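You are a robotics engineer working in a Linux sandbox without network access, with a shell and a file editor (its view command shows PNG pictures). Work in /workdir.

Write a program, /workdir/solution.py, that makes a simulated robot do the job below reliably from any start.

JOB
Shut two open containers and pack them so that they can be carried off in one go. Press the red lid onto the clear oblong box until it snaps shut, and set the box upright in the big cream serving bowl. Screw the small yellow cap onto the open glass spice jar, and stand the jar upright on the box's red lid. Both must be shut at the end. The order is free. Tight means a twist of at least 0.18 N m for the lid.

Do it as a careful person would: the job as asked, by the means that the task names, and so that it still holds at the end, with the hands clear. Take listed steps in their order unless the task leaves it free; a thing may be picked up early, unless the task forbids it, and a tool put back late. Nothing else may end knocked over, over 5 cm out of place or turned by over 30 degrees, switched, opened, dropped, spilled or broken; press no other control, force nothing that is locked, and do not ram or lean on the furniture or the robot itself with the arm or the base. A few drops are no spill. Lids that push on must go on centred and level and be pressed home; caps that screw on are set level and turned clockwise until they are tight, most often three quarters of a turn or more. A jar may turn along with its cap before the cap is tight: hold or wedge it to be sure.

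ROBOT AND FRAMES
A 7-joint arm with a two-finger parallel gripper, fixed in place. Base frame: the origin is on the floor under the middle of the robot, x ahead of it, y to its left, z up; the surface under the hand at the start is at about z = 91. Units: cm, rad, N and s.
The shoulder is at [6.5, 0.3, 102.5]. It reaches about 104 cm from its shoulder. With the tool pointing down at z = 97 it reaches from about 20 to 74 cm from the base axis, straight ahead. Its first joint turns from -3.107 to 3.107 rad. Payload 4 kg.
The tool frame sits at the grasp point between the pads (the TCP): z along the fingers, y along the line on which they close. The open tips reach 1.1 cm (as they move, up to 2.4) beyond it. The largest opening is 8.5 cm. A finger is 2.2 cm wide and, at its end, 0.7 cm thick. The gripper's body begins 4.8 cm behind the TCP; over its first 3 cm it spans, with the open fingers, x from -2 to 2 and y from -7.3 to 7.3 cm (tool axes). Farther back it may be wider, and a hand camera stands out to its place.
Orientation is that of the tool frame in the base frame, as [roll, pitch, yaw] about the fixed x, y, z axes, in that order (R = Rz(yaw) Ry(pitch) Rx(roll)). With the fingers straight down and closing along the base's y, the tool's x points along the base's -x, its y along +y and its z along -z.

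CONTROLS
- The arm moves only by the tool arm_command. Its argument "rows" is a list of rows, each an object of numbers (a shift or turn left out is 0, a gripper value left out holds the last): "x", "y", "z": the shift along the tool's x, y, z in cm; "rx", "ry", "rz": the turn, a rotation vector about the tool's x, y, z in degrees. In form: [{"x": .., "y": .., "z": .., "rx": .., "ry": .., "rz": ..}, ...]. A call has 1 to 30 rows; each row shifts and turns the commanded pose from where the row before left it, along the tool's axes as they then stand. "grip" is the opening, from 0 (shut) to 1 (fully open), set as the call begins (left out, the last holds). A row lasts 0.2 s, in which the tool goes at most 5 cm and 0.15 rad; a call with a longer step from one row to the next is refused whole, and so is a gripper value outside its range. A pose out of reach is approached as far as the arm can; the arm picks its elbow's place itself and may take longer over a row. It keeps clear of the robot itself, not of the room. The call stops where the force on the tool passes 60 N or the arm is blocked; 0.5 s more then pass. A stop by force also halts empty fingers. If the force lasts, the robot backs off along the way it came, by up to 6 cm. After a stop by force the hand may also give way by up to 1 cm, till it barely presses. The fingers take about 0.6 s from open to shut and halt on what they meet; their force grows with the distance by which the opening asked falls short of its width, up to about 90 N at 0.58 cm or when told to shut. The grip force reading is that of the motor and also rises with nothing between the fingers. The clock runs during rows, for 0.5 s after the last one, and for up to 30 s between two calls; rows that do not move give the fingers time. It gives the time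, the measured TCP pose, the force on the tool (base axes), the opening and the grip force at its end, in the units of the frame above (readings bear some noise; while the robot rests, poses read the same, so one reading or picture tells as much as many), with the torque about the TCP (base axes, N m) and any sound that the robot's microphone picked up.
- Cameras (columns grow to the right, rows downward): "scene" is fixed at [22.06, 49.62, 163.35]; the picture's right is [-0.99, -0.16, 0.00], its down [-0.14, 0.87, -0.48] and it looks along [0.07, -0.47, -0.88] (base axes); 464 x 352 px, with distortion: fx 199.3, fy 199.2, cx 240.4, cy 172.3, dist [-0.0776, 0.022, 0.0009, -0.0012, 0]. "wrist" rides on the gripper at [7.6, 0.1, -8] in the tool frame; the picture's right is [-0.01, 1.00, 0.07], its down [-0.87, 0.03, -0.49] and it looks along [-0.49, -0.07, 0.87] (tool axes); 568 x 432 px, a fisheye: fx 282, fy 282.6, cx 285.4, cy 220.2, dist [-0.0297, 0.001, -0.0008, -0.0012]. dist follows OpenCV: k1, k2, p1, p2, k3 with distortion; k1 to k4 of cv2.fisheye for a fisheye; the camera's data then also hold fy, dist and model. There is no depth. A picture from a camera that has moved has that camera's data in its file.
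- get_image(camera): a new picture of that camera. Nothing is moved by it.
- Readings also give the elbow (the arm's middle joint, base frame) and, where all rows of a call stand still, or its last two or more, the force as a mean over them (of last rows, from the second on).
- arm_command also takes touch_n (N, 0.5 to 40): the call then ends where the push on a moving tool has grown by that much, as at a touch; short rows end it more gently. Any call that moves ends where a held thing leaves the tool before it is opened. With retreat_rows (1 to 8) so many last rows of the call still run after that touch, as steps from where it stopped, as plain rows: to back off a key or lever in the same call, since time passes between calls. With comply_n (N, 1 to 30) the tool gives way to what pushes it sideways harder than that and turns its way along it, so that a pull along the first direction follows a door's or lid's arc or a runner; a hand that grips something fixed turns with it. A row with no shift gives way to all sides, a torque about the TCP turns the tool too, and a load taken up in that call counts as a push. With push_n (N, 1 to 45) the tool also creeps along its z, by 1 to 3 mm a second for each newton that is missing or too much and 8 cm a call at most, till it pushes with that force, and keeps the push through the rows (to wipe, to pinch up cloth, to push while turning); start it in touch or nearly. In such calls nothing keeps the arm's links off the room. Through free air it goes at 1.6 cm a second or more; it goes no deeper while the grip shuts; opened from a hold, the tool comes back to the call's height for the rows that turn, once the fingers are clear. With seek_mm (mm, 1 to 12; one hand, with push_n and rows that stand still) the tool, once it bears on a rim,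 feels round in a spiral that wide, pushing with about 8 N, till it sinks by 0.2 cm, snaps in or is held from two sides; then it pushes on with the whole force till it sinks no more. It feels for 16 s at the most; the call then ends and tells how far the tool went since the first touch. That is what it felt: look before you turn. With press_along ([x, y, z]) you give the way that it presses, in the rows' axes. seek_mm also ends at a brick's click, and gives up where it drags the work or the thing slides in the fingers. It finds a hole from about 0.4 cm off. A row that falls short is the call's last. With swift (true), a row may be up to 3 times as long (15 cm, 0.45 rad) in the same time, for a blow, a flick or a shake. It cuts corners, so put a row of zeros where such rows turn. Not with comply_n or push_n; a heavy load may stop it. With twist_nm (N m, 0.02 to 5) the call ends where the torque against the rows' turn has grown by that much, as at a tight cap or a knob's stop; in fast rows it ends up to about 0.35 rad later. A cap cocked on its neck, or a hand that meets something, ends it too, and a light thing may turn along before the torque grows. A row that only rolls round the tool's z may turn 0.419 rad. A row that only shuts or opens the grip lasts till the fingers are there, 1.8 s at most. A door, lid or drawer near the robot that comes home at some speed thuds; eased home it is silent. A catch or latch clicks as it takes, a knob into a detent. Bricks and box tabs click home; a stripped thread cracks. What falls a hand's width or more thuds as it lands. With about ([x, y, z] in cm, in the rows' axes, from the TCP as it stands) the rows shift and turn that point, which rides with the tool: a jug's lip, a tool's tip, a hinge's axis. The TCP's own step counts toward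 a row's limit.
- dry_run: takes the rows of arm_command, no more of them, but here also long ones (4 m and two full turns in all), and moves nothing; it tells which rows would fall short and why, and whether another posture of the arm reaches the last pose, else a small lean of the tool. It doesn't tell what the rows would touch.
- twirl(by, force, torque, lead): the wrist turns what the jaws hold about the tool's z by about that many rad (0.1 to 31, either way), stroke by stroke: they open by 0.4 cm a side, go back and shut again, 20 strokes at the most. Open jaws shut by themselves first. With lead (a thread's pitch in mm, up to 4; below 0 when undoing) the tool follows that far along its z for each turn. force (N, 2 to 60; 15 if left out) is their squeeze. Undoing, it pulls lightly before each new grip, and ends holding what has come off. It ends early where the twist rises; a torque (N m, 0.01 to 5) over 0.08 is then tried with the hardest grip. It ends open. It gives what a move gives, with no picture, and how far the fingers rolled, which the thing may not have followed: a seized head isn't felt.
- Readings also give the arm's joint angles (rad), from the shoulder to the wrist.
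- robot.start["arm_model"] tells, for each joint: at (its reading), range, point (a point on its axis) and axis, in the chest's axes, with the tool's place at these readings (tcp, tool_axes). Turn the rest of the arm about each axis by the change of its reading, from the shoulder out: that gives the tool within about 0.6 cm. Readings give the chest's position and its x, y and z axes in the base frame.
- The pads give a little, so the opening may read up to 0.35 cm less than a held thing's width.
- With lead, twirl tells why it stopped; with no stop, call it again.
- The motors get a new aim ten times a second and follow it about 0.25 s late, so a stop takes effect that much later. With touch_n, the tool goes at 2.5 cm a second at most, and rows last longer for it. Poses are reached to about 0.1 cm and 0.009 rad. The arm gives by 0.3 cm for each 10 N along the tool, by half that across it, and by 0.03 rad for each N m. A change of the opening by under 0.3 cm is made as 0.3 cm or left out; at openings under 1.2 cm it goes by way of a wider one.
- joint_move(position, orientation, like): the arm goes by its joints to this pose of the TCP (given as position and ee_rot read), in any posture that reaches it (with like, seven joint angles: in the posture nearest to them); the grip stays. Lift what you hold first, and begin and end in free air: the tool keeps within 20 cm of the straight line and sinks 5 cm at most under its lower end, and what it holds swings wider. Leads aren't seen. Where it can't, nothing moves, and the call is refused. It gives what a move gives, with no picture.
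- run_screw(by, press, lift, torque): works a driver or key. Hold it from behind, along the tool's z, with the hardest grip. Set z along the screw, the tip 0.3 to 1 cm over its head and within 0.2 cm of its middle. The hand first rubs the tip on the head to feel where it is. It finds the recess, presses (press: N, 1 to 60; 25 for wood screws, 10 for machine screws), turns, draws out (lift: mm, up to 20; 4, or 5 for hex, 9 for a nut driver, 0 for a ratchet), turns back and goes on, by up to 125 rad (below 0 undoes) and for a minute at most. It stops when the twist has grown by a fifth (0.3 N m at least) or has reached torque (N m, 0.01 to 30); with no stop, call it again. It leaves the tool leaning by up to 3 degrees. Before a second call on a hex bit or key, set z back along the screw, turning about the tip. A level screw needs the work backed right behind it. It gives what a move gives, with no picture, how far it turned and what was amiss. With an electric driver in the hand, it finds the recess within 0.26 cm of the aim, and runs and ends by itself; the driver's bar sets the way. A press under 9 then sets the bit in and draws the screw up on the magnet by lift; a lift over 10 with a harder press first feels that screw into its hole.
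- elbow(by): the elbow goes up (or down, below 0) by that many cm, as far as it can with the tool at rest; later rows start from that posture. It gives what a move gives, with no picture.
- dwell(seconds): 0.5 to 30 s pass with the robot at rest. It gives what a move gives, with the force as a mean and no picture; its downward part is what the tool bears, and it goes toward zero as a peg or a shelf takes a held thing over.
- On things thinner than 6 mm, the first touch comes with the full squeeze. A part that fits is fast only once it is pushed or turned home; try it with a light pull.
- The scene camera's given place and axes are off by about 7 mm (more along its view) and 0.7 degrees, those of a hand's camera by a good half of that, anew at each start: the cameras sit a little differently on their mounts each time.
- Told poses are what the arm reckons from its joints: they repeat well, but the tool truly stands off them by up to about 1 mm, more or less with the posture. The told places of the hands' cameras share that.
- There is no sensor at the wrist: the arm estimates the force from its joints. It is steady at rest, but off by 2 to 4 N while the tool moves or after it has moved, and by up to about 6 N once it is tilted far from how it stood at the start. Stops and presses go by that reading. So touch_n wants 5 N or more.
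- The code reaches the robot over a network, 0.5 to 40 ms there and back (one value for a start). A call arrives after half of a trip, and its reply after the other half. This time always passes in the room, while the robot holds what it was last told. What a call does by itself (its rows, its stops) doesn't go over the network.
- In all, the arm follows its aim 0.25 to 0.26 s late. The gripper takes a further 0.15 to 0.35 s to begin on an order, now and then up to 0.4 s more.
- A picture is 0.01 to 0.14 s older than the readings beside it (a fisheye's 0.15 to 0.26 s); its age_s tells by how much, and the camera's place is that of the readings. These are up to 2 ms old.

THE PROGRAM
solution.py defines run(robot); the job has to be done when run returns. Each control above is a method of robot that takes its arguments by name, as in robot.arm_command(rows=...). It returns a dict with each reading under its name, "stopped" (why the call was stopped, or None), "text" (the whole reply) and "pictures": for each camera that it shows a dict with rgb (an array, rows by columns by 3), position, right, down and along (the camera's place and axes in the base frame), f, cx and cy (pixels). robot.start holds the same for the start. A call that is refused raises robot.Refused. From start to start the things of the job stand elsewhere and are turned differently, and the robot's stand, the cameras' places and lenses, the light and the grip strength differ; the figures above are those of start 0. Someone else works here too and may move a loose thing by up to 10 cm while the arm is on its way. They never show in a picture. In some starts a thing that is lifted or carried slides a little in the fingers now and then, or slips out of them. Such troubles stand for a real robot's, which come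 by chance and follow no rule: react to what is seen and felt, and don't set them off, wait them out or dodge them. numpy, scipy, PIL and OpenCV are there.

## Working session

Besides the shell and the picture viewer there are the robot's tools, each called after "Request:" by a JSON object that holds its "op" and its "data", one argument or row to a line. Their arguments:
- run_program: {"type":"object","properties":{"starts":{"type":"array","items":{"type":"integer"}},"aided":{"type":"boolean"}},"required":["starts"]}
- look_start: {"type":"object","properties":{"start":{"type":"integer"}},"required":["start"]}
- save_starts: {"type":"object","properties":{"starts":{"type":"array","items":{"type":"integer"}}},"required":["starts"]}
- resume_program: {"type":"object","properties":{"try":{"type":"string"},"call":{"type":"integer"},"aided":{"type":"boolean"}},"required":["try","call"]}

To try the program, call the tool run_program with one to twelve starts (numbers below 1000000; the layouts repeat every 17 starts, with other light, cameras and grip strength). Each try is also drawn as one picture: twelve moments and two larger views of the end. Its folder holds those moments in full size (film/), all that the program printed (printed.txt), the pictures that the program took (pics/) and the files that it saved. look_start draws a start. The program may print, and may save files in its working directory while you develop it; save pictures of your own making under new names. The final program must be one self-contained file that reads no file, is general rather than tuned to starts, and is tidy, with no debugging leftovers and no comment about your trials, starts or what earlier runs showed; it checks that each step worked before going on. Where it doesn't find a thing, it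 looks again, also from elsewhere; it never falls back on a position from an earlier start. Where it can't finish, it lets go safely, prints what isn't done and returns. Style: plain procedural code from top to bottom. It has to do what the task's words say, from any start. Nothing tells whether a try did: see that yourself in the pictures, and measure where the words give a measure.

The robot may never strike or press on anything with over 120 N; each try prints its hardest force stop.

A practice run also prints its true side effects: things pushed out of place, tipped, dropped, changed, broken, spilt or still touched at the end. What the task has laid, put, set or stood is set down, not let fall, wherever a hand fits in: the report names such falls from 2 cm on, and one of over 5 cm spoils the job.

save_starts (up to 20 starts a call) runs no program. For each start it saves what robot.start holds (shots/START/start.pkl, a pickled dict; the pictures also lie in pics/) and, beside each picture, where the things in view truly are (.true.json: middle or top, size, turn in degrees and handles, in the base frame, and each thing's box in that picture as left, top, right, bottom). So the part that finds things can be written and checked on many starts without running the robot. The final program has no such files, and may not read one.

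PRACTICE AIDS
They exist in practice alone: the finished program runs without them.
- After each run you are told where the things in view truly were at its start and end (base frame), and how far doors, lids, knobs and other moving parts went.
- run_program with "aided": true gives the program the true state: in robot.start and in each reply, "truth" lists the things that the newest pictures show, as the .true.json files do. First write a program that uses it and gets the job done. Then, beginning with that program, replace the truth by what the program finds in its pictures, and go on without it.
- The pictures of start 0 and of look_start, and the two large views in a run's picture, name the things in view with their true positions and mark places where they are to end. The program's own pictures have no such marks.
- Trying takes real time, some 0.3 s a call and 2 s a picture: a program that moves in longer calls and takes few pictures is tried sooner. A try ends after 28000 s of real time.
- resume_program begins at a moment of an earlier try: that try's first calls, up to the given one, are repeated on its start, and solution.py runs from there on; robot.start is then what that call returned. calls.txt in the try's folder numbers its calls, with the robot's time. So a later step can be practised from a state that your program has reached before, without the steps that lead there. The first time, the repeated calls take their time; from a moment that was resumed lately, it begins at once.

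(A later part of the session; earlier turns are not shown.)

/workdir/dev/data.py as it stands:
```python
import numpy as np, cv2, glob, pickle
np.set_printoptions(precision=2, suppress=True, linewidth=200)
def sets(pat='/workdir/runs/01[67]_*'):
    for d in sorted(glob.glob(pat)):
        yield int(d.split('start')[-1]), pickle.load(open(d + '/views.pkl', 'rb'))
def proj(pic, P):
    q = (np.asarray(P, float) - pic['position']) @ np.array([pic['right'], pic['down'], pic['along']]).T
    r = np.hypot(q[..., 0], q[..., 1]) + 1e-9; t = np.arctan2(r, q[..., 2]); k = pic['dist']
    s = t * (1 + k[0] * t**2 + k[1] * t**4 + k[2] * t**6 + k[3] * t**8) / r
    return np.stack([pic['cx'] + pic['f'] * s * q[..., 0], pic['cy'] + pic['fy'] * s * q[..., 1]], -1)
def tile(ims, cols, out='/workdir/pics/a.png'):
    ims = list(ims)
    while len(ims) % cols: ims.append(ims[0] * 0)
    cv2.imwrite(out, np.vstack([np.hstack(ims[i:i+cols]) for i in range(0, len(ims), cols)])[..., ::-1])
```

View /workdir/runs/048_start2/film.png

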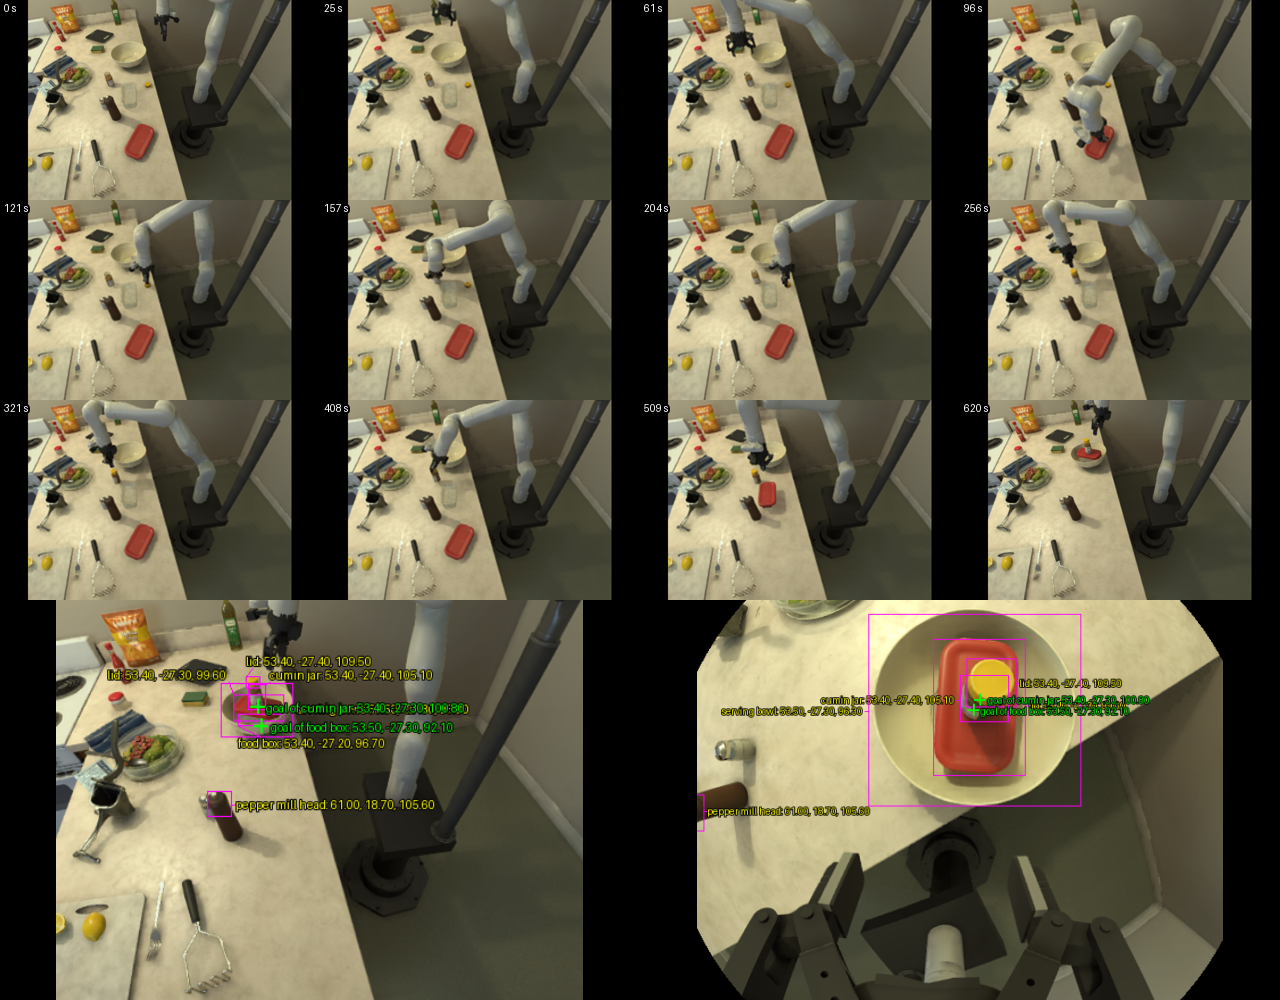

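Request:
{"op": "run_program", "data": {
  "starts": [11,12,13,14,15,16,3,5,8],
  "aided": true
}}

```text
start 11: the program ran to its end; ended at 797 s after 386 calls; force stops 0; side effects: none; picture: runs/049_start11/film.png
truly, at the start (base frame, cm): food box middle [53.8, 12.4, 93.2], turned 17.0 degrees; serving bowl top [60.0, -31.8, 91.0], turned -79.0 degrees; cumin jar middle [78.0, -8.5, 95.2], turned -99.0 degrees; lid middle [57.8, 32.8, 92.0], turned -88.0 degrees; lid middle [55.6, -5.8, 91.1], turned -128.0 degrees; serving bowl middle [60.0, -31.8, 95.2], turned -79.0 degrees
truly, at the end (base frame, cm): cumin jar middle [60.0, -31.8, 104.0], turned 20.0 degrees; lid middle [59.9, -31.8, 98.6], turned -179.0 degrees; lid middle [60.1, -31.9, 108.5], turned 119.0 degrees; serving bowl middle [60.0, -31.8, 95.2], turned -79.0 degrees
truly, parts that move: pepper mill head turns from 0 (shut) to 360 (open) degrees: 0 at the start, 0 to 0 on the way, 0 at the end; citrus press lever turns from 143 (shut) to 0 (open) degrees: -0 at the start, -0 to -0 on the way, -0 at the end
  CHECK seek t 253.2 [61.09  2.04 12.52] F [0.9, -0.3, 5.9] Mz 0.02 w 3.88 q7 3 ('jar', [61.2, 2.1, 95.3], -144.0, 4) ('cap', [61.1, 2.1, 101.1], -109.0, 1) 
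TROUBLE lay_cap the cap does not go onto the neck
CHECK twist 0.55 stopped in row 17: the torque grew 
   SLID lid [0.12 1.55 7.57] tilt 0 t 591.2 w 0.99
TROUBLE shut_box stopped in row 5: the held thing left the tool; the commanded pose is now the measured one
Done.
end t 797.1 pictures 69 cpu 43

start 12: the program ran to its end; ended at 623 s after 288 calls; force stops 0; side effects: none; picture: runs/049_start12/film.png
truly, at the start (base frame, cm): food box middle [55.0, 0.2, 93.8], turned 23.0 degrees; serving bowl top [51.0, -44.5, 91.6], turned -107.0 degrees; cumin jar middle [72.7, -15.8, 95.8], turned 95.0 degrees; lid middle [61.4, 20.5, 92.6], turned -120.0 degrees; lid middle [50.5, -13.4, 91.7], turned -125.0 degrees; pepper mill head middle [72.6, 9.1, 105.1], turned to 0.0 degrees (shut 0.0, open 360.0); serving bowl middle [51.0, -44.5, 95.8], turned -107.0 degrees
truly, at the end (base frame, cm): food box middle [50.9, -44.3, 96.2], turned 2.0 degrees; cumin jar middle [51.2, -44.5, 104.5], turned -119.0 degrees; lid middle [50.9, -44.4, 99.1], turned -178.0 degrees; lid middle [51.2, -44.5, 109.0], turned 172.0 degrees; serving bowl middle [51.0, -44.4, 95.8], turned -107.0 degrees
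truly, parts that move: pepper mill head turns from 0 (shut) to 360 (open) degrees: 0 at the start, 0 to 0 on the way, 0 at the end; citrus press lever turns from 143 (shut) to 0 (open) degrees: -0 at the start, -0 to -0 on the way, -0 at the end; kitchen scale tare button slides from 0 (shut) to 2 (open) mm: -0 at the start, -0 to -0 on the way, -0 at the end
   MOVED box [55.0, 0.2, 93.8] 23.0 -> [59.0, -3.4, 93.8] 23.0 0 t 286.3 tcp [ 61.13 -12.06 101.91]
CHECK twist 0.55 stopped in row 22: the torque grew 
Done.
end t 622.9 pictures 59 cpu 36

start 13: the program ran to its end; ended at 742 s after 373 calls; force stops 0; side effects: none; picture: runs/049_start13/film.png
truly, at the start (base frame, cm): food box middle [63.1, 1.2, 93.0], turned -13.0 degrees; serving bowl top [54.7, -30.8, 90.8], turned -1.0 degrees; cumin jar middle [49.7, -0.8, 95.0], turned -105.0 degrees; lid middle [61.8, 21.8, 91.9], turned -68.0 degrees; pepper mill head middle [78.4, 11.2, 104.3], turned to 0.0 degrees (shut 0.0, open 360.0)
truly, at the end (base frame, cm): food box middle [63.1, 1.2, 93.0], turned -13.0 degrees; serving bowl top [54.7, -30.8, 90.8], turned -1.0 degrees; cumin jar middle [55.1, -7.1, 95.0], turned 150.0 degrees; lid middle [61.8, 21.9, 91.9], turned -68.0 degrees; lid middle [58.5, -13.6, 90.9], turned -128.0 degrees; serving bowl middle [54.7, -30.8, 95.0], turned -1.0 degrees; salt shaker middle [77.0, -2.1, 94.4], turned -124.0 degrees; pepper mill head middle [78.4, 11.2, 104.3], turned to 0.0 degrees (shut 0.0, open 360.0)
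truly, parts that move: pepper mill head turns from 0 (shut) to 360 (open) degrees: 0 at the start, 0 to 0 on the way, 0 at the end; citrus press lever turns from 143 (shut) to 0 (open) degrees: -0 at the start, -0 to -0 on the way, -0 at the end
CHECK False cap truly unmoved
TROUBLE lay_cap the cap has moved
CHECK False cap truly unmoved
TROUBLE lay_cap the cap has moved
CHECK False cap truly unmoved
TROUBLE lay_cap the cap has moved
CHECK False cap truly unmoved
TROUBLE lay_cap the cap has moved
CHECK False cap truly unmoved
TROUBLE lay_cap the cap has moved
CHECK False cap truly unmoved
TROUBLE lay_cap the cap has moved
Not done: set the cap on the jar, screw the cap down, tighten the cap, shut the box, set the box in the bowl, stand the jar on the box
end t 741.7 pictures 71 cpu 31

start 14: the program ran to its end; ended at 622 s after 282 calls; force stops 0; side effects: none; picture: runs/049_start14/film.png
truly, at the start (base frame, cm): food box middle [49.2, 3.4, 94.4], turned 76.0 degrees; cumin jar middle [67.2, -20.8, 96.3], turned -180.0 degrees; lid middle [56.2, 22.1, 93.2], turned -142.0 degrees; pepper mill head middle [65.9, 8.3, 105.6], turned to 0.0 degrees (shut 0.0, open 360.0); pepper mill middle [65.9, 8.3, 97.3], turned -47.0 degrees
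truly, at the end (base frame, cm): food box middle [48.7, -48.8, 96.8], turned 30.0 degrees; cumin jar middle [48.8, -48.8, 105.2], turned -22.0 degrees; lid middle [48.7, -48.8, 99.7], turned -150.0 degrees; lid middle [48.9, -48.8, 109.6], turned 26.0 degrees; serving bowl middle [48.8, -48.8, 96.3], turned -131.0 degrees
truly, parts that move: pepper mill head turns from 0 (shut) to 360 (open) degrees: 0 at the start, 0 to 0 on the way, 0 at the end; citrus press lever turns from 143 (shut) to 0 (open) degrees: -0 at the start, -0 to -0 on the way, -0 at the end; kitchen scale tare button slides from 0 (shut) to 2 (open) mm: -0 at the start, -0 to -0 on the way, -0 at the end
   SLID jar [-0.13 -0.03  0.2 ] tilt 2 t 148.1 w 4.17
CHECK twist 0.55 stopped in row 7: the torque grew  
   SLID lid [ 0.03 -0.2   0.35] tilt 5 t 461.1 w 1.21
Done.
end t 621.8 pictures 57 cpu 37

start 15: the program ran to its end; ended at 378 s after 185 calls; force stops 0; side effects: cumin jar tipped; picture: runs/049_start15/film.png
truly, at the start (base frame, cm): food box middle [51.1, 8.8, 93.9], turned -161.0 degrees; serving bowl top [53.2, -31.2, 91.7], turned 71.0 degrees; cumin jar middle [79.6, -5.7, 95.9], turned 114.0 degrees; lid middle [49.9, 34.0, 92.7], turned -47.0 degrees; pepper mill head middle [64.8, 20.5, 105.2], turned to 0.0 degrees (shut 0.0, open 360.0)
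truly, at the end (base frame, cm): food box middle [51.1, 8.8, 93.9], turned -161.0 degrees; serving bowl top [53.2, -31.2, 91.7], turned 71.0 degrees; cumin jar middle [61.9, -3.0, 93.0], turned 175.0 degrees; lid middle [49.9, 34.0, 92.7], turned -47.0 degrees; pepper mill head middle [64.8, 20.5, 105.2], turned to 0.0 degrees (shut 0.0, open 360.0); pepper mill middle [64.8, 20.5, 96.8], turned -122.0 degrees; salt shaker middle [68.6, 10.9, 95.3], turned -84.0 degrees; potato masher middle [74.5, 33.4, 93.9], turned 101.0 degrees; lid middle [49.1, -7.9, 91.8], turned -26.0 degrees; fork middle [85.2, 32.1, 91.9], turned 92.0 degrees; citrus press lever middle [97.1, -5.7, 103.9], turned to -0.0 degrees (shut 143.0, open 0.0); citrus press middle [102.7, 5.8, 95.9], turned -116.0 degrees; peeled avocado half middle [89.8, -16.0, 92.8]
truly, parts that move: pepper mill head turns from 0 (shut) to 360 (open) degrees: 0 at the start, 0 to 0 on the way, 0 at the end; citrus press lever turns from 143 (shut) to 0 (open) degrees: -0 at the start, -0 to -0 on the way, -0 at the end
  CHECK seek t 240.2 [62.75 -4.18 12.02] F [2.0, 2.4, 2.9] Mz 0.09 w 3.92 q7 12 ('jar', [62.3, -5.6, 96.1], 117.0, 20) ('cap', [62.8, -4.2, 101.2], -86.0, 1) stopped in r
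TROUBLE lay_cap the cap does not go onto the neck
TROUBLE lost sight of jar {'name': 'cumin jar', 'centre': [61.9, -3.0, 93.0], 'size': [4.3, 4.3, 10.0], 'yaw': 175.0, 'tilt': 90, 'foot_top_z': [90.2, 95.9]}
TROUBLE lost sight of jar {'name': 'cumin jar', 'centre': [61.9, -3.0, 93.0], 'size': [4.3, 4.3, 10.0], 'yaw': 175.0, 'tilt': 90, 'foot_top_z': [90.2, 95.9]}
TROUBLE lost sight of jar {'name': 'cumin jar', 'centre': [61.9, -3.0, 93.0], 'size': [4.3, 4.3, 10.0], 'yaw': 175.0, 'tilt': 90, 'foot_top_z': [90.2, 95.9]}
TROUBLE gave up (dev)
end t 378.0 pictures 55 cpu 22

start 16: the program ran to its end; ended at 522 s after 252 calls; force stops 0; side effects: none; picture: runs/049_start16/film.png
truly, at the start (base frame, cm): food box middle [72.0, 3.9, 93.9], turned 149.0 degrees; serving bowl top [50.4, -24.5, 91.7], turned -77.0 degrees; cumin jar middle [71.7, -23.2, 95.9], turned -83.0 degrees; lid middle [52.9, 27.9, 92.8], turned -42.0 degrees; lid middle [47.6, -1.4, 91.8], turned -97.0 degrees; serving bowl middle [50.4, -24.5, 95.9], turned -77.0 degrees; pepper mill head middle [66.5, 22.5, 105.2], turned to 0.0 degrees (shut 0.0, open 360.0); pepper mill middle [66.5, 22.5, 96.9], turned -96.0 degrees
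truly, at the end (base frame, cm): food box middle [72.0, 3.9, 93.9], turned 149.0 degrees; serving bowl top [50.4, -24.5, 91.7], turned -77.0 degrees; cumin jar middle [62.0, -8.3, 95.9], turned 153.0 degrees; lid middle [53.0, 27.9, 92.8], turned -42.0 degrees; lid middle [62.0, -8.3, 100.4], turned 111.0 degrees; peeled avocado half middle [87.4, -17.7, 92.8]; peeled avocado half middle [91.8, -14.6, 94.9]; peeled avocado half middle [90.5, -10.9, 92.9]; citrus press lever middle [97.4, -0.3, 103.9], turned to -0.0 degrees (shut 143.0, open 0.0); green chilli piece middle [93.5, -19.6, 95.3]; avocado chunk middle [91.8, -18.9, 93.6]; tomato piece middle [93.8, -18.6, 95.3]; tomato piece middle [94.6, -17.2, 95.4]; tomato piece middle [94.2, -20.0, 95.9]; tomato piece middle [93.5, -21.1, 95.3]; tomato piece middle [95.6, -18.6, 95.7]
truly, parts that move: pepper mill head turns from 0 (shut) to 360 (open) degrees: 0 at the start, 0 to 0 on the way, 0 at the end; kitchen scale tare button slides from 0 (shut) to 2 (open) mm: -0 at the start, -0 to -0 on the way, -0 at the end; citrus press lever turns from 143 (shut) to 0 (open) degrees: -0 at the start, -0 to -0 on the way, -0 at the end
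   SLID cap [ 0.12  0.12 -0.18] tilt 0 t 315.1 w 3.87
CHECK tilted cap [ 62.81  -6.52 101.13] 61 {'name': 'lid', 'centre': [62.2, -7.1, 100.4], 'size': [3.9, 3.9, 1.8], 'yaw': 112.0, 'tilt': 0, 'foot_top_z': [99.5, 101.3]}
TROUBLE tighten the arm fell short of its aim
TROUBLE tighten the arm fell short of its aim
TROUBLE tighten the arm fell short of its aim
TROUBLE tighten the arm fell short of its aim
CHECK tilted cap [ 62.85  -7.3  100.88] 43 {'name': 'lid', 'centre': [62.2, -7.1, 100.4], 'size': [3.9, 3.9, 1.8], 'yaw': 112.0, 'tilt': 0, 'foot_top_z': [99.5, 101.3]}
TROUBLE tighten the cap slipped out of the fingers
TROUBLE lost sight of cap {'name': 'lid', 'centre': [62.0, -8.3, 100.4], 'size': [3.9, 3.9, 1.8], 'yaw': 111.0, 'tilt': 0, 'foot_top_z': [99.5, 101.3]}
TROUBLE lost sight of cap {'name': 'lid', 'centre': [62.0, -8.3, 100.4], 'size': [3.9, 3.9, 1.8], 'yaw': 111.0, 'tilt': 0, 'foot_top_z': [99.5, 101.3]}
TROUBLE lost sight of cap {'name': 'lid', 'centre': [62.0, -8.3, 100.4], 'size': [3.9, 3.9, 1.8], 'yaw': 111.0, 'tilt': 0, 'foot_top_z': [99.5, 101.3]}
TROUBLE gave up (dev)
end t 522.0 pictures 60 cpu 37

start 3: the program ran to its end; ended at 628 s after 289 calls; force stops 0; side effects: none; picture: runs/049_start3/film.png
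truly, at the start (base frame, cm): food box middle [49.3, 12.6, 94.7], turned 85.0 degrees; serving bowl top [54.2, -21.2, 92.5], turned 88.0 degrees; cumin jar middle [70.7, 9.2, 96.7], turned 56.0 degrees; lid middle [49.5, 34.3, 93.5], turned -120.0 degrees; lid middle [49.8, -3.1, 92.6], turned -42.0 degrees; pepper mill head middle [64.7, 22.6, 106.0], turned to 0.0 degrees (shut 0.0, open 360.0); pepper mill middle [64.7, 22.6, 97.6], turned -32.0 degrees; serving bowl middle [54.2, -21.2, 96.7], turned 88.0 degrees; salt shaker middle [72.7, 17.5, 96.1], turned -38.0 degrees
truly, at the end (base frame, cm): food box middle [54.0, -21.5, 97.2], turned -15.0 degrees; cumin jar middle [54.2, -21.3, 105.5], turned 165.0 degrees; lid middle [54.0, -21.4, 100.1], turned 165.0 degrees; lid middle [54.2, -21.1, 110.0], turned -143.0 degrees; serving bowl middle [54.1, -21.3, 96.7], turned 88.0 degrees
truly, parts that move: pepper mill head turns from 0 (shut) to 360 (open) degrees: 0 at the start, 0 to 0 on the way, 0 at the end; kitchen scale tare button slides from 0 (shut) to 2 (open) mm: -0 at the start, -0 to -0 on the way, -0 at the end; citrus press lever turns from 143 (shut) to 0 (open) degrees: -0 at the start, -0 to -0 on the way, -0 at the end
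CHECK twist 0.55 stopped in row 14: the torque grew 
Done.
end t 627.7 pictures 57 cpu 38

start 5: the program ran to its end; ended at 760 s after 373 calls; force stops 0; side effects: none; picture: runs/049_start5/film.png
truly, at the start (base frame, cm): food box middle [54.8, 5.7, 94.8], turned -145.0 degrees; serving bowl top [50.1, -36.1, 92.6], turned 98.0 degrees; cumin jar middle [64.6, -15.3, 96.8], turned 79.0 degrees; lid middle [51.0, 25.7, 93.6], turned -66.0 degrees; serving bowl middle [50.1, -36.1, 96.8], turned 98.0 degrees; lid middle [53.9, -9.4, 92.7], turned -78.0 degrees
truly, at the end (base frame, cm): food box middle [49.8, -36.1, 97.2], turned 151.0 degrees; cumin jar middle [50.2, -36.3, 105.6], turned -121.0 degrees; lid middle [49.9, -36.2, 100.1], turned 151.0 degrees; lid middle [50.3, -36.4, 110.0], turned 153.0 degrees; serving bowl middle [50.1, -36.1, 96.8], turned 98.0 degrees
truly, parts that move: pepper mill head turns from 0 (shut) to 360 (open) degrees: 0 at the start, 0 to 0 on the way, 0 at the end; kitchen scale tare button slides from 0 (shut) to 2 (open) mm: -0 at the start, -0 to -0 on the way, -0 at the end; citrus press lever turns from 143 (shut) to 0 (open) degrees: -0 at the start, -0 to -0 on the way, -0 at the end
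CHECK twist 0.55 stopped in row 9: the torque grew  
   SLID lid [ 1.28 -1.32  8.24] tilt 0 t 454.8 w 1.01
TROUBLE shut_box stopped in row 6: the held thing left the tool; the commanded pose is now the measured one
   SLID lid [0.74 1.29 5.87] tilt 20 t 501.0 w 0.67
TROUBLE shut_box stopped in row 12: the held thing left the tool; the commanded pose is now the measured one
CHECK tilted lid [56.76 17.33 96.81] 20 {'name': 'lid', 'centre': [56.7, 17.1, 96.4], 'size': [17.0, 9.8, 1.7], 'yaw': -85.0, 'tilt': 20, 'foot_top_z': [92.7, 100.2]}
   SLID lid [ 0.34 -1.12  6.7 ] tilt 22 t 554.1 w 1.01
TROUBLE shut_box stopped in row 5: the held thing left the tool; the commanded pose is now the measured one
CHECK tilted lid [56.01 14.87 97.08] 22 {'name': 'lid', 'centre': [56.0, 14.6, 96.7], 'size': [17.0, 9.8, 1.7], 'yaw': -79.0, 'tilt': 22, 'foot_top_z': [92.7, 100.8]}
Done.
end t 759.7 pictures 70 cpu 46

start 8: the program ran to its end; ended at 609 s after 287 calls; force stops 0; side effects: none; picture: runs/049_start8/film.png
truly, at the start (base frame, cm): food box middle [54.9, 5.1, 94.7], turned 122.0 degrees; serving bowl top [53.9, -28.8, 92.4], turned -19.0 degrees; cumin jar middle [72.9, -4.1, 96.6], turned -131.0 degrees; lid middle [55.3, 24.8, 93.5], turned -90.0 degrees; pepper mill head middle [71.7, 18.4, 105.9], turned to 0.0 degrees (shut 0.0, open 360.0); lid middle [46.5, -6.2, 92.5], turned -113.0 degrees; pepper mill middle [71.7, 18.4, 97.6], turned -135.0 degrees; potato masher middle [75.4, 32.1, 94.6], turned 111.0 degrees; salt shaker middle [80.3, 8.8, 96.0], turned -95.0 degrees
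truly, at the end (base frame, cm): food box middle [53.8, -28.8, 97.1], turned 150.0 degrees; cumin jar middle [53.9, -28.9, 105.4], turned 28.0 degrees; lid middle [53.8, -28.8, 100.0], turned 150.0 degrees; lid middle [53.9, -28.9, 109.9], turned 105.0 degrees; serving bowl middle [53.9, -28.8, 96.6], turned -19.0 degrees
truly, parts that move: pepper mill head turns from 0 (shut) to 360 (open) degrees: 0 at the start, 0 to 0 on the way, 0 at the end; citrus press lever turns from 143 (shut) to 0 (open) degrees: -0 at the start, -0 to -0 on the way, -0 at the end
CHECK twist 0.55 stopped in row 3: the torque grew  
Done.
end t 609.0 pictures 57 cpu 35
```

```bash
cd /workdir; for s in 15 11; do echo == $s; awk '/choose jar/{f=1} f{print} /TROUBLE/{if(f)exit}' runs/049_start$s/log.txt | cut -c1-250; done
```

```text
== 15
   choose jar [0.4, 0.0, 0.5, 1.0, 8.1, 85.1]
   gripped jar 4.29 4.29 20.0
  down t 153.9 [62.12 -4.08  6.29] F [1.0, -0.9, -1.0] Mz -0.06 w 4.29 q7 30 ('jar', [62.3, -4.1, 95.9], 114.0, 0) stopped in row 21: the force on the tool chan
  released t 157.3 [58.29 -4.03 12.77] F [0.1, -0.4, -0.1] Mz 0.05 w 7.52 q7 21 ('jar', [62.3, -4.1, 95.9], 114.0, 0) 
   spot jar 0.52
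 #24 refine share 0.84 jar [ 62.24  -4.14 100.92] err [-0.06 -0.04  0.02  0.  ] [0. 0. 0. 0.] tilt 0
centre cost jar 0.05 90
   gripped jar 4.25 4.25 19.6
   gripped jar 4.25 4.25 20.0
 #25 centred jar [ 62.25  -4.19 100.92] err [ 0.03 -0.1   0.02  0.  ] [0. 0. 0. 0.] tilt 0
  released t 194.2 [62.23 -4.2  13.44] F [-0.6, 1.0, 0.6] Mz -0.02 w 7.48 q7 55 ('jar', [62.3, -4.1, 95.9], 114.0, 0) 
centre cost cap 5.95 90
 #26 refine share 1.00 cap [ 50.41 -12.57  92.71] err [ 0.01 -0.09  0.01 -0.  ] [0.   0.   0.03 0.02] tilt 0
   gripped cap 3.87 3.87 11.6
   gripped cap 3.92 3.92 17.9
 #26 centred cap [ 50.39 -12.67  92.71] err [-0.02 -0.02  0.01 -0.  ] [0. 0. 0. 0.] tilt 0
 #27 in hand share 0.95 cap [ 62.39  -4.28 104.77] err [ 0.08  0.09  0.17 -0.  ] [-0.04  0.31  0.    0.  ] tilt 0
 #27    expected cap [ 62.23  -4.2  104.67] err [-0.   -0.07  0.07 -0.  ] [-0.23  0.18  0.    0.  ] tilt 0
  cap touch t 232.6 [62.29 -4.18 12.6 ] F [0.1, 1.5, 2.5] Mz 0.02 w 3.92 q7 12 ('jar', [62.3, -4.1, 95.9], 114.0, 0) ('cap', [62.3, -4.2, 101.8], -86.0, 0) stopped in row 12: the force on the tool chan
   !! t 240.2 ['the tool went since the first touch: [0.41, -0.01, -0.57]', 'stopped in row 2: it sank and bears again, or is held from two sides; the commanded pose is now the measured one']
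  CHECK seek t 240.2 [62.75 -4.18 12.02] F [2.0, 2.4, 2.9] Mz 0.09 w 3.92 q7 12 ('jar', [62.3, -5.6, 96.1], 117.0, 20) ('cap', [62.8, -4.2, 101.2], -86.0, 1) stopped in row 2: it sank and bears again, or
TROUBLE lay_cap the cap does not go onto the neck
== 11
   choose jar [0.3, 0.2, 0.5, 0.9, 9.4, 85.2]
   gripped jar 4.25 4.25 15.4
  down t 159.3 [61.14  1.99  6.38] F [-0.3, -1.8, -0.5] Mz 0.3 w 4.25 q7 -65 ('jar', [61.1, 2.0, 95.2], -144.0, 0) stopped in row 19: the force on the tool chan
  released t 162.7 [58.41  4.73 12.92] F [0.0, -1.4, -2.5] Mz 0.31 w 7.47 q7 -67 ('box', [53.8, 12.4, 93.2], 17.0, 0) ('jar', [61.1, 2.0, 95.2], -144.0, 0) 
   spot jar 0.48
 #24 refine share 0.78 jar [ 61.11   2.12 100.21] err [ 0.01  0.12  0.01 -0.  ] [0. 0. 0. 0.] tilt 0
centre cost jar 0.11 90
   gripped jar 4.25 4.25 14.7
   gripped jar 4.25 4.25 15.6
 #25 centred jar [ 61.12   2.09 100.21] err [0.07 0.14 0.01 0.  ] [0. 0. 0. 0.] tilt 0
  released t 203.1 [61.09  2.1  13.3 ] F [-0.3, -1.7, -1.8] Mz -0.01 w 7.47 q7 -10 ('jar', [61.0, 2.2, 95.2], -145.0, 0) 
centre cost cap 2.87 60
 #26 refine share 1.00 cap [55.63 -6.02 92.05] err [ 0.22 -0.02  0.05  0.  ] [ 0.    0.   -0.   -0.04] tilt 0
   gripped cap 3.88 3.88 22.6
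   gripped cap 3.91 3.91 23.6
 #26 centred cap [55.62 -5.75 92.05] err [ 0.03 -0.1   0.05  0.  ] [0. 0. 0. 0.] tilt 0
 #27 in hand share 1.00 cap [ 61.31   2.03 103.94] err [ 0.17  0.15 -0.06  0.  ] [0.31 0.41 0.   0.  ] tilt 1
 #27    expected cap [ 61.08   2.05 103.94] err [ 0.03 -0.04 -0.06  0.  ] [0.07 0.35 0.   0.  ] tilt 1
  cap touch t 236.1 [61.15  2.06 12.51] F [1.1, -1.3, -1.3] Mz 0.08 w 3.88 q7 3 ('jar', [61.1, 2.2, 95.2], -145.0, 0) ('cap', [61.2, 2.1, 101.1], -109.0, 1) stopped in row 14: the force on the tool chan
  CHECK seek t 253.2 [61.09  2.04 12.52] F [0.9, -0.3, 5.9] Mz 0.02 w 3.88 q7 3 ('jar', [61.2, 2.1, 95.3], -144.0, 4) ('cap', [61.1, 2.1, 101.1], -109.0, 1) 
TROUBLE lay_cap the cap does not go onto the neck
```

```bash
cd /workdir && for d in runs/048* runs/049*; do echo == $d; grep -E "centred|in hand share.*cap|expected cap|cap touch|centre cost" $d/log.txt | cut -c1-210; done
```

```text
== runs/048_start10
centre cost jar 0.05 90
 #22 centred jar [ 50.06  -4.52 100.61] err [0.04 0.04 0.01 0.  ] [0. 0. 0. 0.] tilt 0
centre cost cap 1.1 45
 #23 centred cap [ 48.58 -18.19  92.47] err [-0.02  0.01  0.07  0.  ] [0. 0. 0. 0.] tilt 0
 #24 in hand share 1.00 cap [ 50.19  -4.56 104.31] err [ 0.04  0.09 -0.09  0.  ] [0.31 0.17 0.   0.  ] tilt 0
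 #24    expected cap [ 50.07  -4.58 104.49] err [-0.04 -0.    0.09  0.  ] [0.12 0.2  0.   0.  ] tilt 0
  cap touch t 195.9 [50.1  -4.51 11.47] F [3.7, -0.6, 1.2] Mz -0.15 w 3.84 q7 1 ('jar', [50.1, -4.5, 95.6], 65.0, 0) ('cap', [50.1, -4.5, 100.4], -101.0, 0) stopped in row 6: the force on the tool chang
== runs/048_start2
centre cost jar 0.11 90
 #25 centred jar [ 62.14  -8.   101.25] err [-0.06  0.02 -0.05 -0.  ] [0. 0. 0. 0.] tilt 0
centre cost cap 0.45 60
 #26 centred cap [42.25 -2.09 93.08] err [-0.05 -0.   -0.02  0.  ] [0. 0. 0. 0.] tilt 0
 #27 in hand share 1.00 cap [ 62.39  -8.14 104.99] err [ 0.19  0.15 -0.01  0.  ] [ 0.37 -0.11  0.    0.  ] tilt 0
 #27    expected cap [ 62.17  -8.03 105.04] err [ 0.02 -0.03  0.04  0.  ] [ 0.13 -0.01  0.    0.  ] tilt 0
  cap touch t 237.7 [62.09 -7.96 11.44] F [-1.5, -1.7, -0.1] Mz -0.09 w 3.88 q7 -4 ('jar', [62.2, -8.0, 96.3], -124.0, 0) ('cap', [62.1, -8.0, 101.0], -117.0, 0) stopped in row 8: the force on the tool chang
== runs/048_start4
centre cost jar 0.11 90
 #25 centred jar [ 58.13 -21.18 100.82] err [0.03 0.02 0.02 0.  ] [0. 0. 0. 0.] tilt 0
centre cost cap 1.26 60
 #26 centred cap [ 50.84 -14.08  92.63] err [ 0.05  0.01  0.03 -0.  ] [0. 0. 0. 0.] tilt 0
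 #27 in hand share 1.00 cap [ 58.26 -21.17 104.74] err [ 0.08  0.04  0.14 -0.  ] [ 0.1  -0.14  0.    0.  ] tilt 0
 #27    expected cap [ 58.18 -21.11 104.69] err [ 0.   -0.02  0.09 -0.  ] [-0.19 -0.09  0.    0.  ] tilt 0
  cap touch t 235.4 [ 58.17 -21.18  11.43] F [1.4, -2.2, 0.5] Mz 0.09 w 3.87 q7 18 ('jar', [58.2, -21.2, 95.8], -29.0, 0) ('cap', [58.2, -21.2, 100.5], 166.0, 0) stopped in row 29: the force on the tool chan
== runs/048_start6
centre cost jar 0.11 90
 #25 centred jar [ 53.09  13.   100.29] err [-0.1  -0.01  0.09  0.  ] [0. 0. 0. 0.] tilt 0
centre cost cap 5.62 45
 #26 centred cap [ 48.48 -12.06  92.1 ] err [0.08 0.04 0.1  0.  ] [0. 0. 0. 0.] tilt 0
 #27 in hand share 1.00 cap [ 53.2   12.94 104.05] err [0.16 0.13 0.15 0.  ] [-0.08  0.05  0.    0.  ] tilt 0
 #27    expected cap [ 53.02  12.96 104.06] err [-0.01  0.06  0.16  0.  ] [-0.15  0.17  0.    0.  ] tilt 0
  cap touch t 241.0 [53.13 12.99 11.44] F [-1.1, -2.9, 0.5] Mz 0.14 w 3.89 q7 -7 ('jar', [53.1, 12.9, 95.2], 13.0, 0) ('cap', [53.0, 12.9, 99.9], -109.0, 0) stopped in row 30: the force on the tool chan
== runs/049_start11
centre cost jar 0.11 90
 #25 centred jar [ 61.12   2.09 100.21] err [0.07 0.14 0.01 0.  ] [0. 0. 0. 0.] tilt 0
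centre cost cap 2.87 60
 #26 centred cap [55.62 -5.75 92.05] err [ 0.03 -0.1   0.05  0.  ] [0. 0. 0. 0.] tilt 0
 #27 in hand share 1.00 cap [ 61.31   2.03 103.94] err [ 0.17  0.15 -0.06  0.  ] [0.31 0.41 0.   0.  ] tilt 1
 #27    expected cap [ 61.08   2.05 103.94] err [ 0.03 -0.04 -0.06  0.  ] [0.07 0.35 0.   0.  ] tilt 1
  cap touch t 236.1 [61.15  2.06 12.51] F [1.1, -1.3, -1.3] Mz 0.08 w 3.88 q7 3 ('jar', [61.1, 2.2, 95.2], -145.0, 0) ('cap', [61.2, 2.1, 101.1], -109.0, 1) stopped in row 14: the force on the tool chan
centre cost jar 0.11 90
 #32 centred jar [ 61.09   2.05 100.21] err [0.05 0.   0.01 0.  ] [0. 0. 0. 0.] tilt 0
centre cost cap 1.48 45
 #33 centred cap [55.1  -9.01 92.03] err [ 0.   -0.01  0.03 -0.  ] [0. 0. 0. 0.] tilt 0
 #34 in hand share 1.00 cap [ 61.32   2.   103.82] err [ 0.15  0.15 -0.08  0.  ] [0.03 0.31 0.   0.  ] tilt 0
 #34    expected cap [ 61.11   2.01 103.98] err [0.   0.01 0.08 0.  ] [-0.16  0.32  0.    0.  ] tilt 0
  cap touch t 363.6 [61.07  2.05 11.39] F [0.1, -2.0, -1.4] Mz 0.07 w 3.88 q7 -3 ('jar', [61.1, 2.1, 95.2], -145.0, 0) ('cap', [61.1, 2.1, 99.9], -135.0, 0) stopped in row 6: the force on the tool chang
== runs/049_start12
centre cost jar 0.05 90
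 #25 centred jar [ 61.19 -12.09 100.79] err [ 0.07 -0.06 -0.01  0.  ] [0. 0. 0. 0.] tilt 0
centre cost cap 0.72 60
 #26 centred cap [ 50.63 -13.44  92.58] err [ 0.02  0.05 -0.02  0.  ] [0. 0. 0. 0.] tilt 0
 #27 in hand share 1.00 cap [ 61.45 -12.03 104.69] err [0.17 0.11 0.09 0.  ] [ 0.23 -0.11  0.    0.  ] tilt 0
 #27    expected cap [ 61.25 -12.01 104.61] err [ 0.1  -0.08  0.01  0.  ] [ 0.06 -0.12  0.    0.  ] tilt 0
  cap touch t 235.3 [ 61.17 -12.11  11.37] F [0.7, 1.6, 2.4] Mz 0.06 w 3.92 q7 0 ('jar', [61.2, -12.0, 95.8], 78.0, 0) ('cap', [61.2, -12.0, 100.5], -80.0, 0) stopped in row 27: the force on the tool chan
== runs/049_start13
centre cost jar 0.6 60
 #25 centred jar [ 55.09  -7.21 100.07] err [0.04 0.08 0.07 0.  ] [0. 0. 0. 0.] tilt 0
centre cost cap 6.8 90
centre cost jar 0.65 60
 #34 centred jar [ 55.1   -7.1  100.07] err [0.05 0.09 0.07 0.  ] [0. 0. 0. 0.] tilt 0
centre cost cap 6.8 90
centre cost jar 0.56 60
 #43 centred jar [ 54.93  -7.22 100.07] err [ 0.02 -0.03  0.07  0.  ] [0. 0. 0. 0.] tilt 0
centre cost cap 6.8 90
centre cost jar 0.63 60
 #52 centred jar [ 54.99  -7.08 100.07] err [0.05 0.11 0.07 0.  ] [0. 0. 0. 0.] tilt 0
centre cost cap 6.8 90
centre cost jar 0.58 60
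 #61 centred jar [ 54.92  -7.06 100.07] err [0.09 0.11 0.07 0.  ] [0. 0. 0. 0.] tilt 0
centre cost cap 6.8 90
centre cost jar 0.71 60
 #70 centred jar [ 55.08  -6.95 100.07] err [0.06 0.14 0.07 0.  ] [0. 0. 0. 0.] tilt 0
centre cost cap 6.8 90
== runs/049_start14
centre cost jar 0.05 90
 #25 centred jar [ 57.14 -23.77 101.36] err [-0.02  0.05  0.06 -0.  ] [0. 0. 0. 0.] tilt 0
centre cost cap 0.49 90
 #26 centred cap [ 52.69 -13.82  93.18] err [-0.01  0.08  0.08 -0.  ] [0. 0. 0. 0.] tilt 0
 #27 in hand share 1.00 cap [ 57.23 -23.87 105.19] err [-0.    0.15 -0.01 -0.  ] [0.13 0.14 0.   0.  ] tilt 0
 #27    expected cap [ 57.15 -23.76 105.22] err [-0.06  0.02  0.02 -0.  ] [-0.11  0.13  0.    0.  ] tilt 0
  cap touch t 232.8 [ 57.14 -23.76  11.89] F [0.4, 0.2, -0.2] Mz 0.07 w 3.82 q7 2 ('jar', [57.1, -23.8, 96.3], 165.0, 0) ('cap', [57.1, -23.8, 101.6], 124.0, 0) stopped in row 20: the force on the tool chan
== runs/049_start15
centre cost jar 0.05 90
 #25 centred jar [ 62.25  -4.19 100.92] err [ 0.03 -0.1   0.02  0.  ] [0. 0. 0. 0.] tilt 0
centre cost cap 5.95 90
 #26 centred cap [ 50.39 -12.67  92.71] err [-0.02 -0.02  0.01 -0.  ] [0. 0. 0. 0.] tilt 0
 #27 in hand share 0.95 cap [ 62.39  -4.28 104.77] err [ 0.08  0.09  0.17 -0.  ] [-0.04  0.31  0.    0.  ] tilt 0
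 #27    expected cap [ 62.23  -4.2  104.67] err [-0.   -0.07  0.07 -0.  ] [-0.23  0.18  0.    0.  ] tilt 0
  cap touch t 232.6 [62.29 -4.18 12.6 ] F [0.1, 1.5, 2.5] Mz 0.02 w 3.92 q7 12 ('jar', [62.3, -4.1, 95.9], 114.0, 0) ('cap', [62.3, -4.2, 101.8], -86.0, 0) stopped in row 12: the force on the tool chan
== runs/049_start16
centre cost jar 0.25 90
 #25 centred jar [ 62.05  -7.2  100.93] err [ 0.05 -0.01  0.03  0.  ] [0. 0. 0. 0.] tilt 0
centre cost cap 0.09 90
 #26 centred cap [47.66 -1.48 92.75] err [0.04 0.05 0.05 0.  ] [0. 0. 0. 0.] tilt 0
 #27 in hand share 1.00 cap [ 62.19  -7.43 104.62] err [0.08 0.22 0.02 0.  ] [0.09 0.05 0.   0.  ] tilt 0
 #27    expected cap [ 62.03  -7.21 104.67] err [-0.1   0.01  0.07  0.  ] [-0.11 -0.    0.    0.  ] tilt 0
  cap touch t 242.9 [62.05 -7.17 11.45] F [-1.6, -0.7, 1.4] Mz -0.13 w 3.85 q7 -12 ('jar', [62.0, -7.2, 95.9], -37.0, 0) ('cap', [62.0, -7.2, 100.7], -169.0, 0) stopped in row 7: the force on the tool chang
== runs/049_start3
centre cost jar 0.05 90
 #25 centred jar [ 62.15   6.83 101.67] err [-0.12  0.06 -0.03 -0.  ] [0. 0. 0. 0.] tilt 0
centre cost cap 5.65 90
 #26 centred cap [49.8  -3.16 93.51] err [-0.04 -0.01  0.01 -0.  ] [0. 0. 0. 0.] tilt 0
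 #27 in hand share 1.00 cap [ 62.24   6.76 105.62] err [ 0.04  0.14  0.02 -0.  ] [-0.15 -0.    0.    0.  ] tilt 0
 #27    expected cap [ 62.11   6.86 105.55] err [-0.06  0.01 -0.05 -0.  ] [-0.23  0.    0.    0.  ] tilt 0
  cap touch t 237.7 [62.11  6.81 11.39] F [0.4, -0.3, 1.0] Mz 0.14 w 3.84 q7 1 ('jar', [62.2, 6.8, 96.7], 11.0, 0) ('cap', [62.2, 6.8, 101.5], -27.0, 0) stopped in row 30: the force on the tool chan
== runs/049_start5
centre cost jar 0.51 60
 #25 centred jar [ 58.97 -17.96 101.92] err [-0.05 -0.03  0.12  0.  ] [0. 0. 0. 0.] tilt 0
centre cost cap 1.9 60
 #26 centred cap [54.01 -9.44 93.77] err [ 0.01 -0.04  0.17  0.  ] [0. 0. 0. 0.] tilt 0
 #27 in hand share 0.95 cap [ 59.13 -18.   105.66] err [0.13 0.1  0.16 0.  ] [-0.14 -0.01  0.    0.  ] tilt 0
 #27    expected cap [ 59.01 -17.9  105.68] err [-0.    0.01  0.18  0.  ] [-0.21 -0.01  0.    0.  ] tilt 0
  cap touch t 227.9 [ 58.98 -17.98  11.47] F [0.9, 0.5, 3.4] Mz 0.04 w 3.92 q7 -3 ('jar', [59.0, -17.9, 96.8], 22.0, 0) ('cap', [59.0, -17.9, 101.5], -153.0, 0) stopped in row 30: the force on the tool chan
== runs/049_start8
centre cost jar 0.11 90
 #25 centred jar [ 62.23  -8.96 101.64] err [ 0.01 -0.07  0.04  0.  ] [0. 0. 0. 0.] tilt 0
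centre cost cap 0.08 90
 #26 centred cap [46.55 -6.15 93.49] err [-0.07  0.04  0.09 -0.  ] [0. 0. 0. 0.] tilt 0
 #27 in hand share 1.00 cap [ 62.41  -9.05 105.25] err [ 0.02  0.12 -0.15 -0.  ] [-0.08  0.28  0.    0.  ] tilt 0
 #27    expected cap [ 62.29  -8.96 105.4 ] err [-0.03 -0.02 -0.   -0.  ] [-0.34  0.18  0.    0.  ] tilt 0
  cap touch t 229.0 [62.23 -8.94 11.52] F [5.8, 1.5, 2.3] Mz 0.15 w 3.89 q7 -3 ('jar', [62.2, -9.0, 96.6], 170.0, 0) ('cap', [62.2, -9.0, 101.4], 157.0, 0) stopped in row 30: the force on the tool chan
```

```bash
cd /workdir && cat dev/show.py dev/off.py; grep -B3 -m2 "CHECK False" runs/049_start13/log.txt | cut -c1-200; grep -E "tumbled|spot|refine" runs/049_start16/log.txt | cut -c1-170 | head -40
```

```text
import sys, pickle, numpy as np, cv2
out=[]
for a in sys.argv[2:]:
    d,ix=a.split(':'); L=pickle.load(open('/workdir/runs/%s/views.pkl'%d,'rb'))
    for i in ix.split(','):
        im=L[int(i)-1 if int(i)>0 else int(i)]['pic']['rgb'].copy(); cv2.putText(im,d+' #'+i,(5,15),0,.5,(255,255,0),1); out.append(im)
c=int(sys.argv[1])
while len(out)%c: out.append(out[0]*0)
cv2.imwrite('/workdir/dev/show.png',np.vstack([np.hstack(out[i:i+c]) for i in range(0,len(out),c)])[...,::-1])
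"""offline harness: exec source, load surveys"""
import sys, os, glob, pickle, time; sys.path.insert(0, '/workdir/dev')
from data import tile
src = "".join(open(f).read() for f in sorted(glob.glob('/workdir/src/*.py')))
exec("\n".join(l for l in src.split("\n") if not l.endswith("#D")).split("def run(")[0])
np.set_printoptions(precision=2, suppress=True, linewidth=200)
NAMES = {"food box": "box", "cumin jar": "jar", "serving bowl": "bowl"}
def truth_of(l):
    T = l['truth']
    return {NAMES.get(k, k): v for k, v in T.items()}
def view_of(l): return make_view(l['pic'], l['p'], l['R'], l['w'], l.get('load'))
def surveys(pats=('016', '017', '021', '024')):
    f = '/workdir/dev/cal2.pkl'
    cal = pickle.load(open(f, 'rb')) if os.path.exists(f) else {}
    for pat in pats:
        for d in sorted(glob.glob('/workdir/runs/%s*' % pat)):
            if not os.path.exists(d + '/views.pkl'): continue
            L = pickle.load(open(d + '/views.pkl', 'rb')); name = d.split('/')[-1].replace('start', '')
            arm.update(held=None); tall.update(HEIGHT); things.clear()
            world.update(counter=91.0, mount=np.zeros(6), clutter=np.zeros((0, 3)))
            V = [view_of(l) for l in L[:8]]
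            if name not in cal:
                rough = {k: search(k, V, *AREA, 91 + HEIGHT[k])[0] for k in ("lid", "cap", "bowl")}
                slack = {k: np.maximum(SLACK[k], (0, 0, 2, 0, 0, 0, 0, 0)) for k in rough}
                cal[name] = fit(rough, slack, V, (1.5, 0.9, 0.5, 0.3), (0.4, 0.4, 0.4, 0.5, 0.5, 0.5))
                pickle.dump(cal, open(f, 'wb'))
            found, mount, share = cal[name]
            things.update({k: v.copy() for k, v in found.items()}); world.update(mount=mount.copy(), counter=found["lid"][2] - HEIGHT["lid"])
            T = {}
            for l in L[:8]: T.update(truth_of(l))
            yield name, L, V, T
def tpose(T, k): return upright(np.array(T[k]['centre']), world['counter'] + HEIGHT[k], T[k]['yaw'])
  released t 186.4 [55.06 -7.13 13.32] F [-0.5, -1.4, 1.5] Mz -0.03 w 7.56 q7 87 ('jar', [55.1, -7.3, 95.0], 150.0, 0) ('cap', [58.4, -13.6, 90.9], -129.0, 0) 
centre cost cap 6.8 90
 #26 refine share 0.00 cap [ 58.45 -13.58  91.88] err [-0.03  0.04  0.08  0.  ] [0. 0. 0. 0.] tilt 0
CHECK False cap truly unmoved
--
  released t 292.0 [55.06 -7.03 13.37] F [-2.9, -0.3, 0.0] Mz 0.06 w 7.56 q7 89 ('jar', [55.1, -7.2, 95.0], 150.0, 0) ('cap', [58.4, -13.6, 90.9], -129.0, 0) 
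centre cost cap 6.8 90
 #35 refine share 0.00 cap [ 58.47 -13.56  91.87] err [-0.06  0.05  0.07  0.  ] [0. 0. 0. 0.] tilt 0
CHECK False cap truly unmoved
   spot jar 0.48
 #12 refine share 0.64 jar [ 71.82 -23.1  100.95] err [0.12 0.1  0.05 0.  ] [0. 0. 0. 0.] tilt 0
   spot box 0.64
 #14 refine share 0.73 box [72.06  4.03 97.  ] err [ 0.02 -0.14 -0.    0.26] [ 0.    0.   -0.09 -0.24] tilt 0
   spot lid 1.0
   tumbled lid [ 52.96  27.92  92.54  25.78   0.22 112.78] 0.54
 #16 refine share 1.00 lid [52.96 27.91 93.55] err [-0.04 -0.04 -0.05  0.16] [-0.54  0.09  0.04  0.  ] tilt 0
 #17 refine share 1.00 lid [53.03 27.89 93.49] err [-0.1  -0.08 -0.11  0.39] [-0.27  0.34  0.06 -0.03] tilt 0
   spot cap 0.97
   tumbled cap [  47.6    -1.46   91.78 -129.67    0.37  -65.17] 0.48
 #19 refine share 1.00 cap [47.63 -1.43 92.73] err [-0.04  0.02  0.03  0.  ] [ 0.    0.   -0.01 -0.06] tilt 0
   spot jar 0.42
 #21 refine share 0.67 jar [ 71.71 -23.22 100.93] err [ 0.01 -0.02  0.03  0.  ] [0. 0. 0. 0.] tilt 0
   spot jar 0.44
 #24 refine share 0.78 jar [ 62.    -7.19 100.93] err [ 0.   -0.09  0.03  0.  ] [0. 0. 0. 0.] tilt 0
 #26 refine share 1.00 cap [47.74 -1.6  92.75] err [ 0.22 -0.1   0.05  0.  ] [ 0.    0.    0.   -0.02] tilt 0
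   spot cap 0.99
   tumbled cap [ 62.13  -7.17 100.53  92.3    3.14  67.75] 0.52
 #29 refine share 0.81 cap [ 62.16  -7.15 101.55] err [-0.13 -0.1  -0.05 -0.  ] [ 0.    0.   -0.01 -0.  ] tilt 0
 #30 refine share 1.00 cap [ 62.16  -6.82 101.61] err [ 0.34 -0.24  0.01 -0.  ] [ 0.    0.   -0.   -0.04] tilt 0
   spot cap 0.99
   tumbled cap [ 62.31  -7.05 100.72  46.59  60.93  86.09] 0.50
   spot cap 0.97
   tumbled cap [ 62.31  -7.14 100.26 -16.61  42.8  -89.01] 0.47
   spot cap 0.98
   tumbled cap [ 62.05  -8.2  103.88  76.57  91.91 -92.96] 0.20
   spot cap 0.98
   tumbled cap [ 61.98  -8.77 103.6   74.05  91.96  65.  ] 0.23
   spot cap 0.64
   tumbled cap [ 82.74 -15.05 107.37  76.3    9.2   72.02] 0.49
 #60 refine share 0.33 cap [ 82.69 -15.02 108.2 ] err [-21.16  -5.07   6.9    0.  ] [ 0.    0.    0.02 -0.06] tilt 0
```

```bash
cd /workdir && python dev/show.py 3 049_start13:26 049_start16:31,32 049_start15:28,29,41
```

```text
(no output)
```

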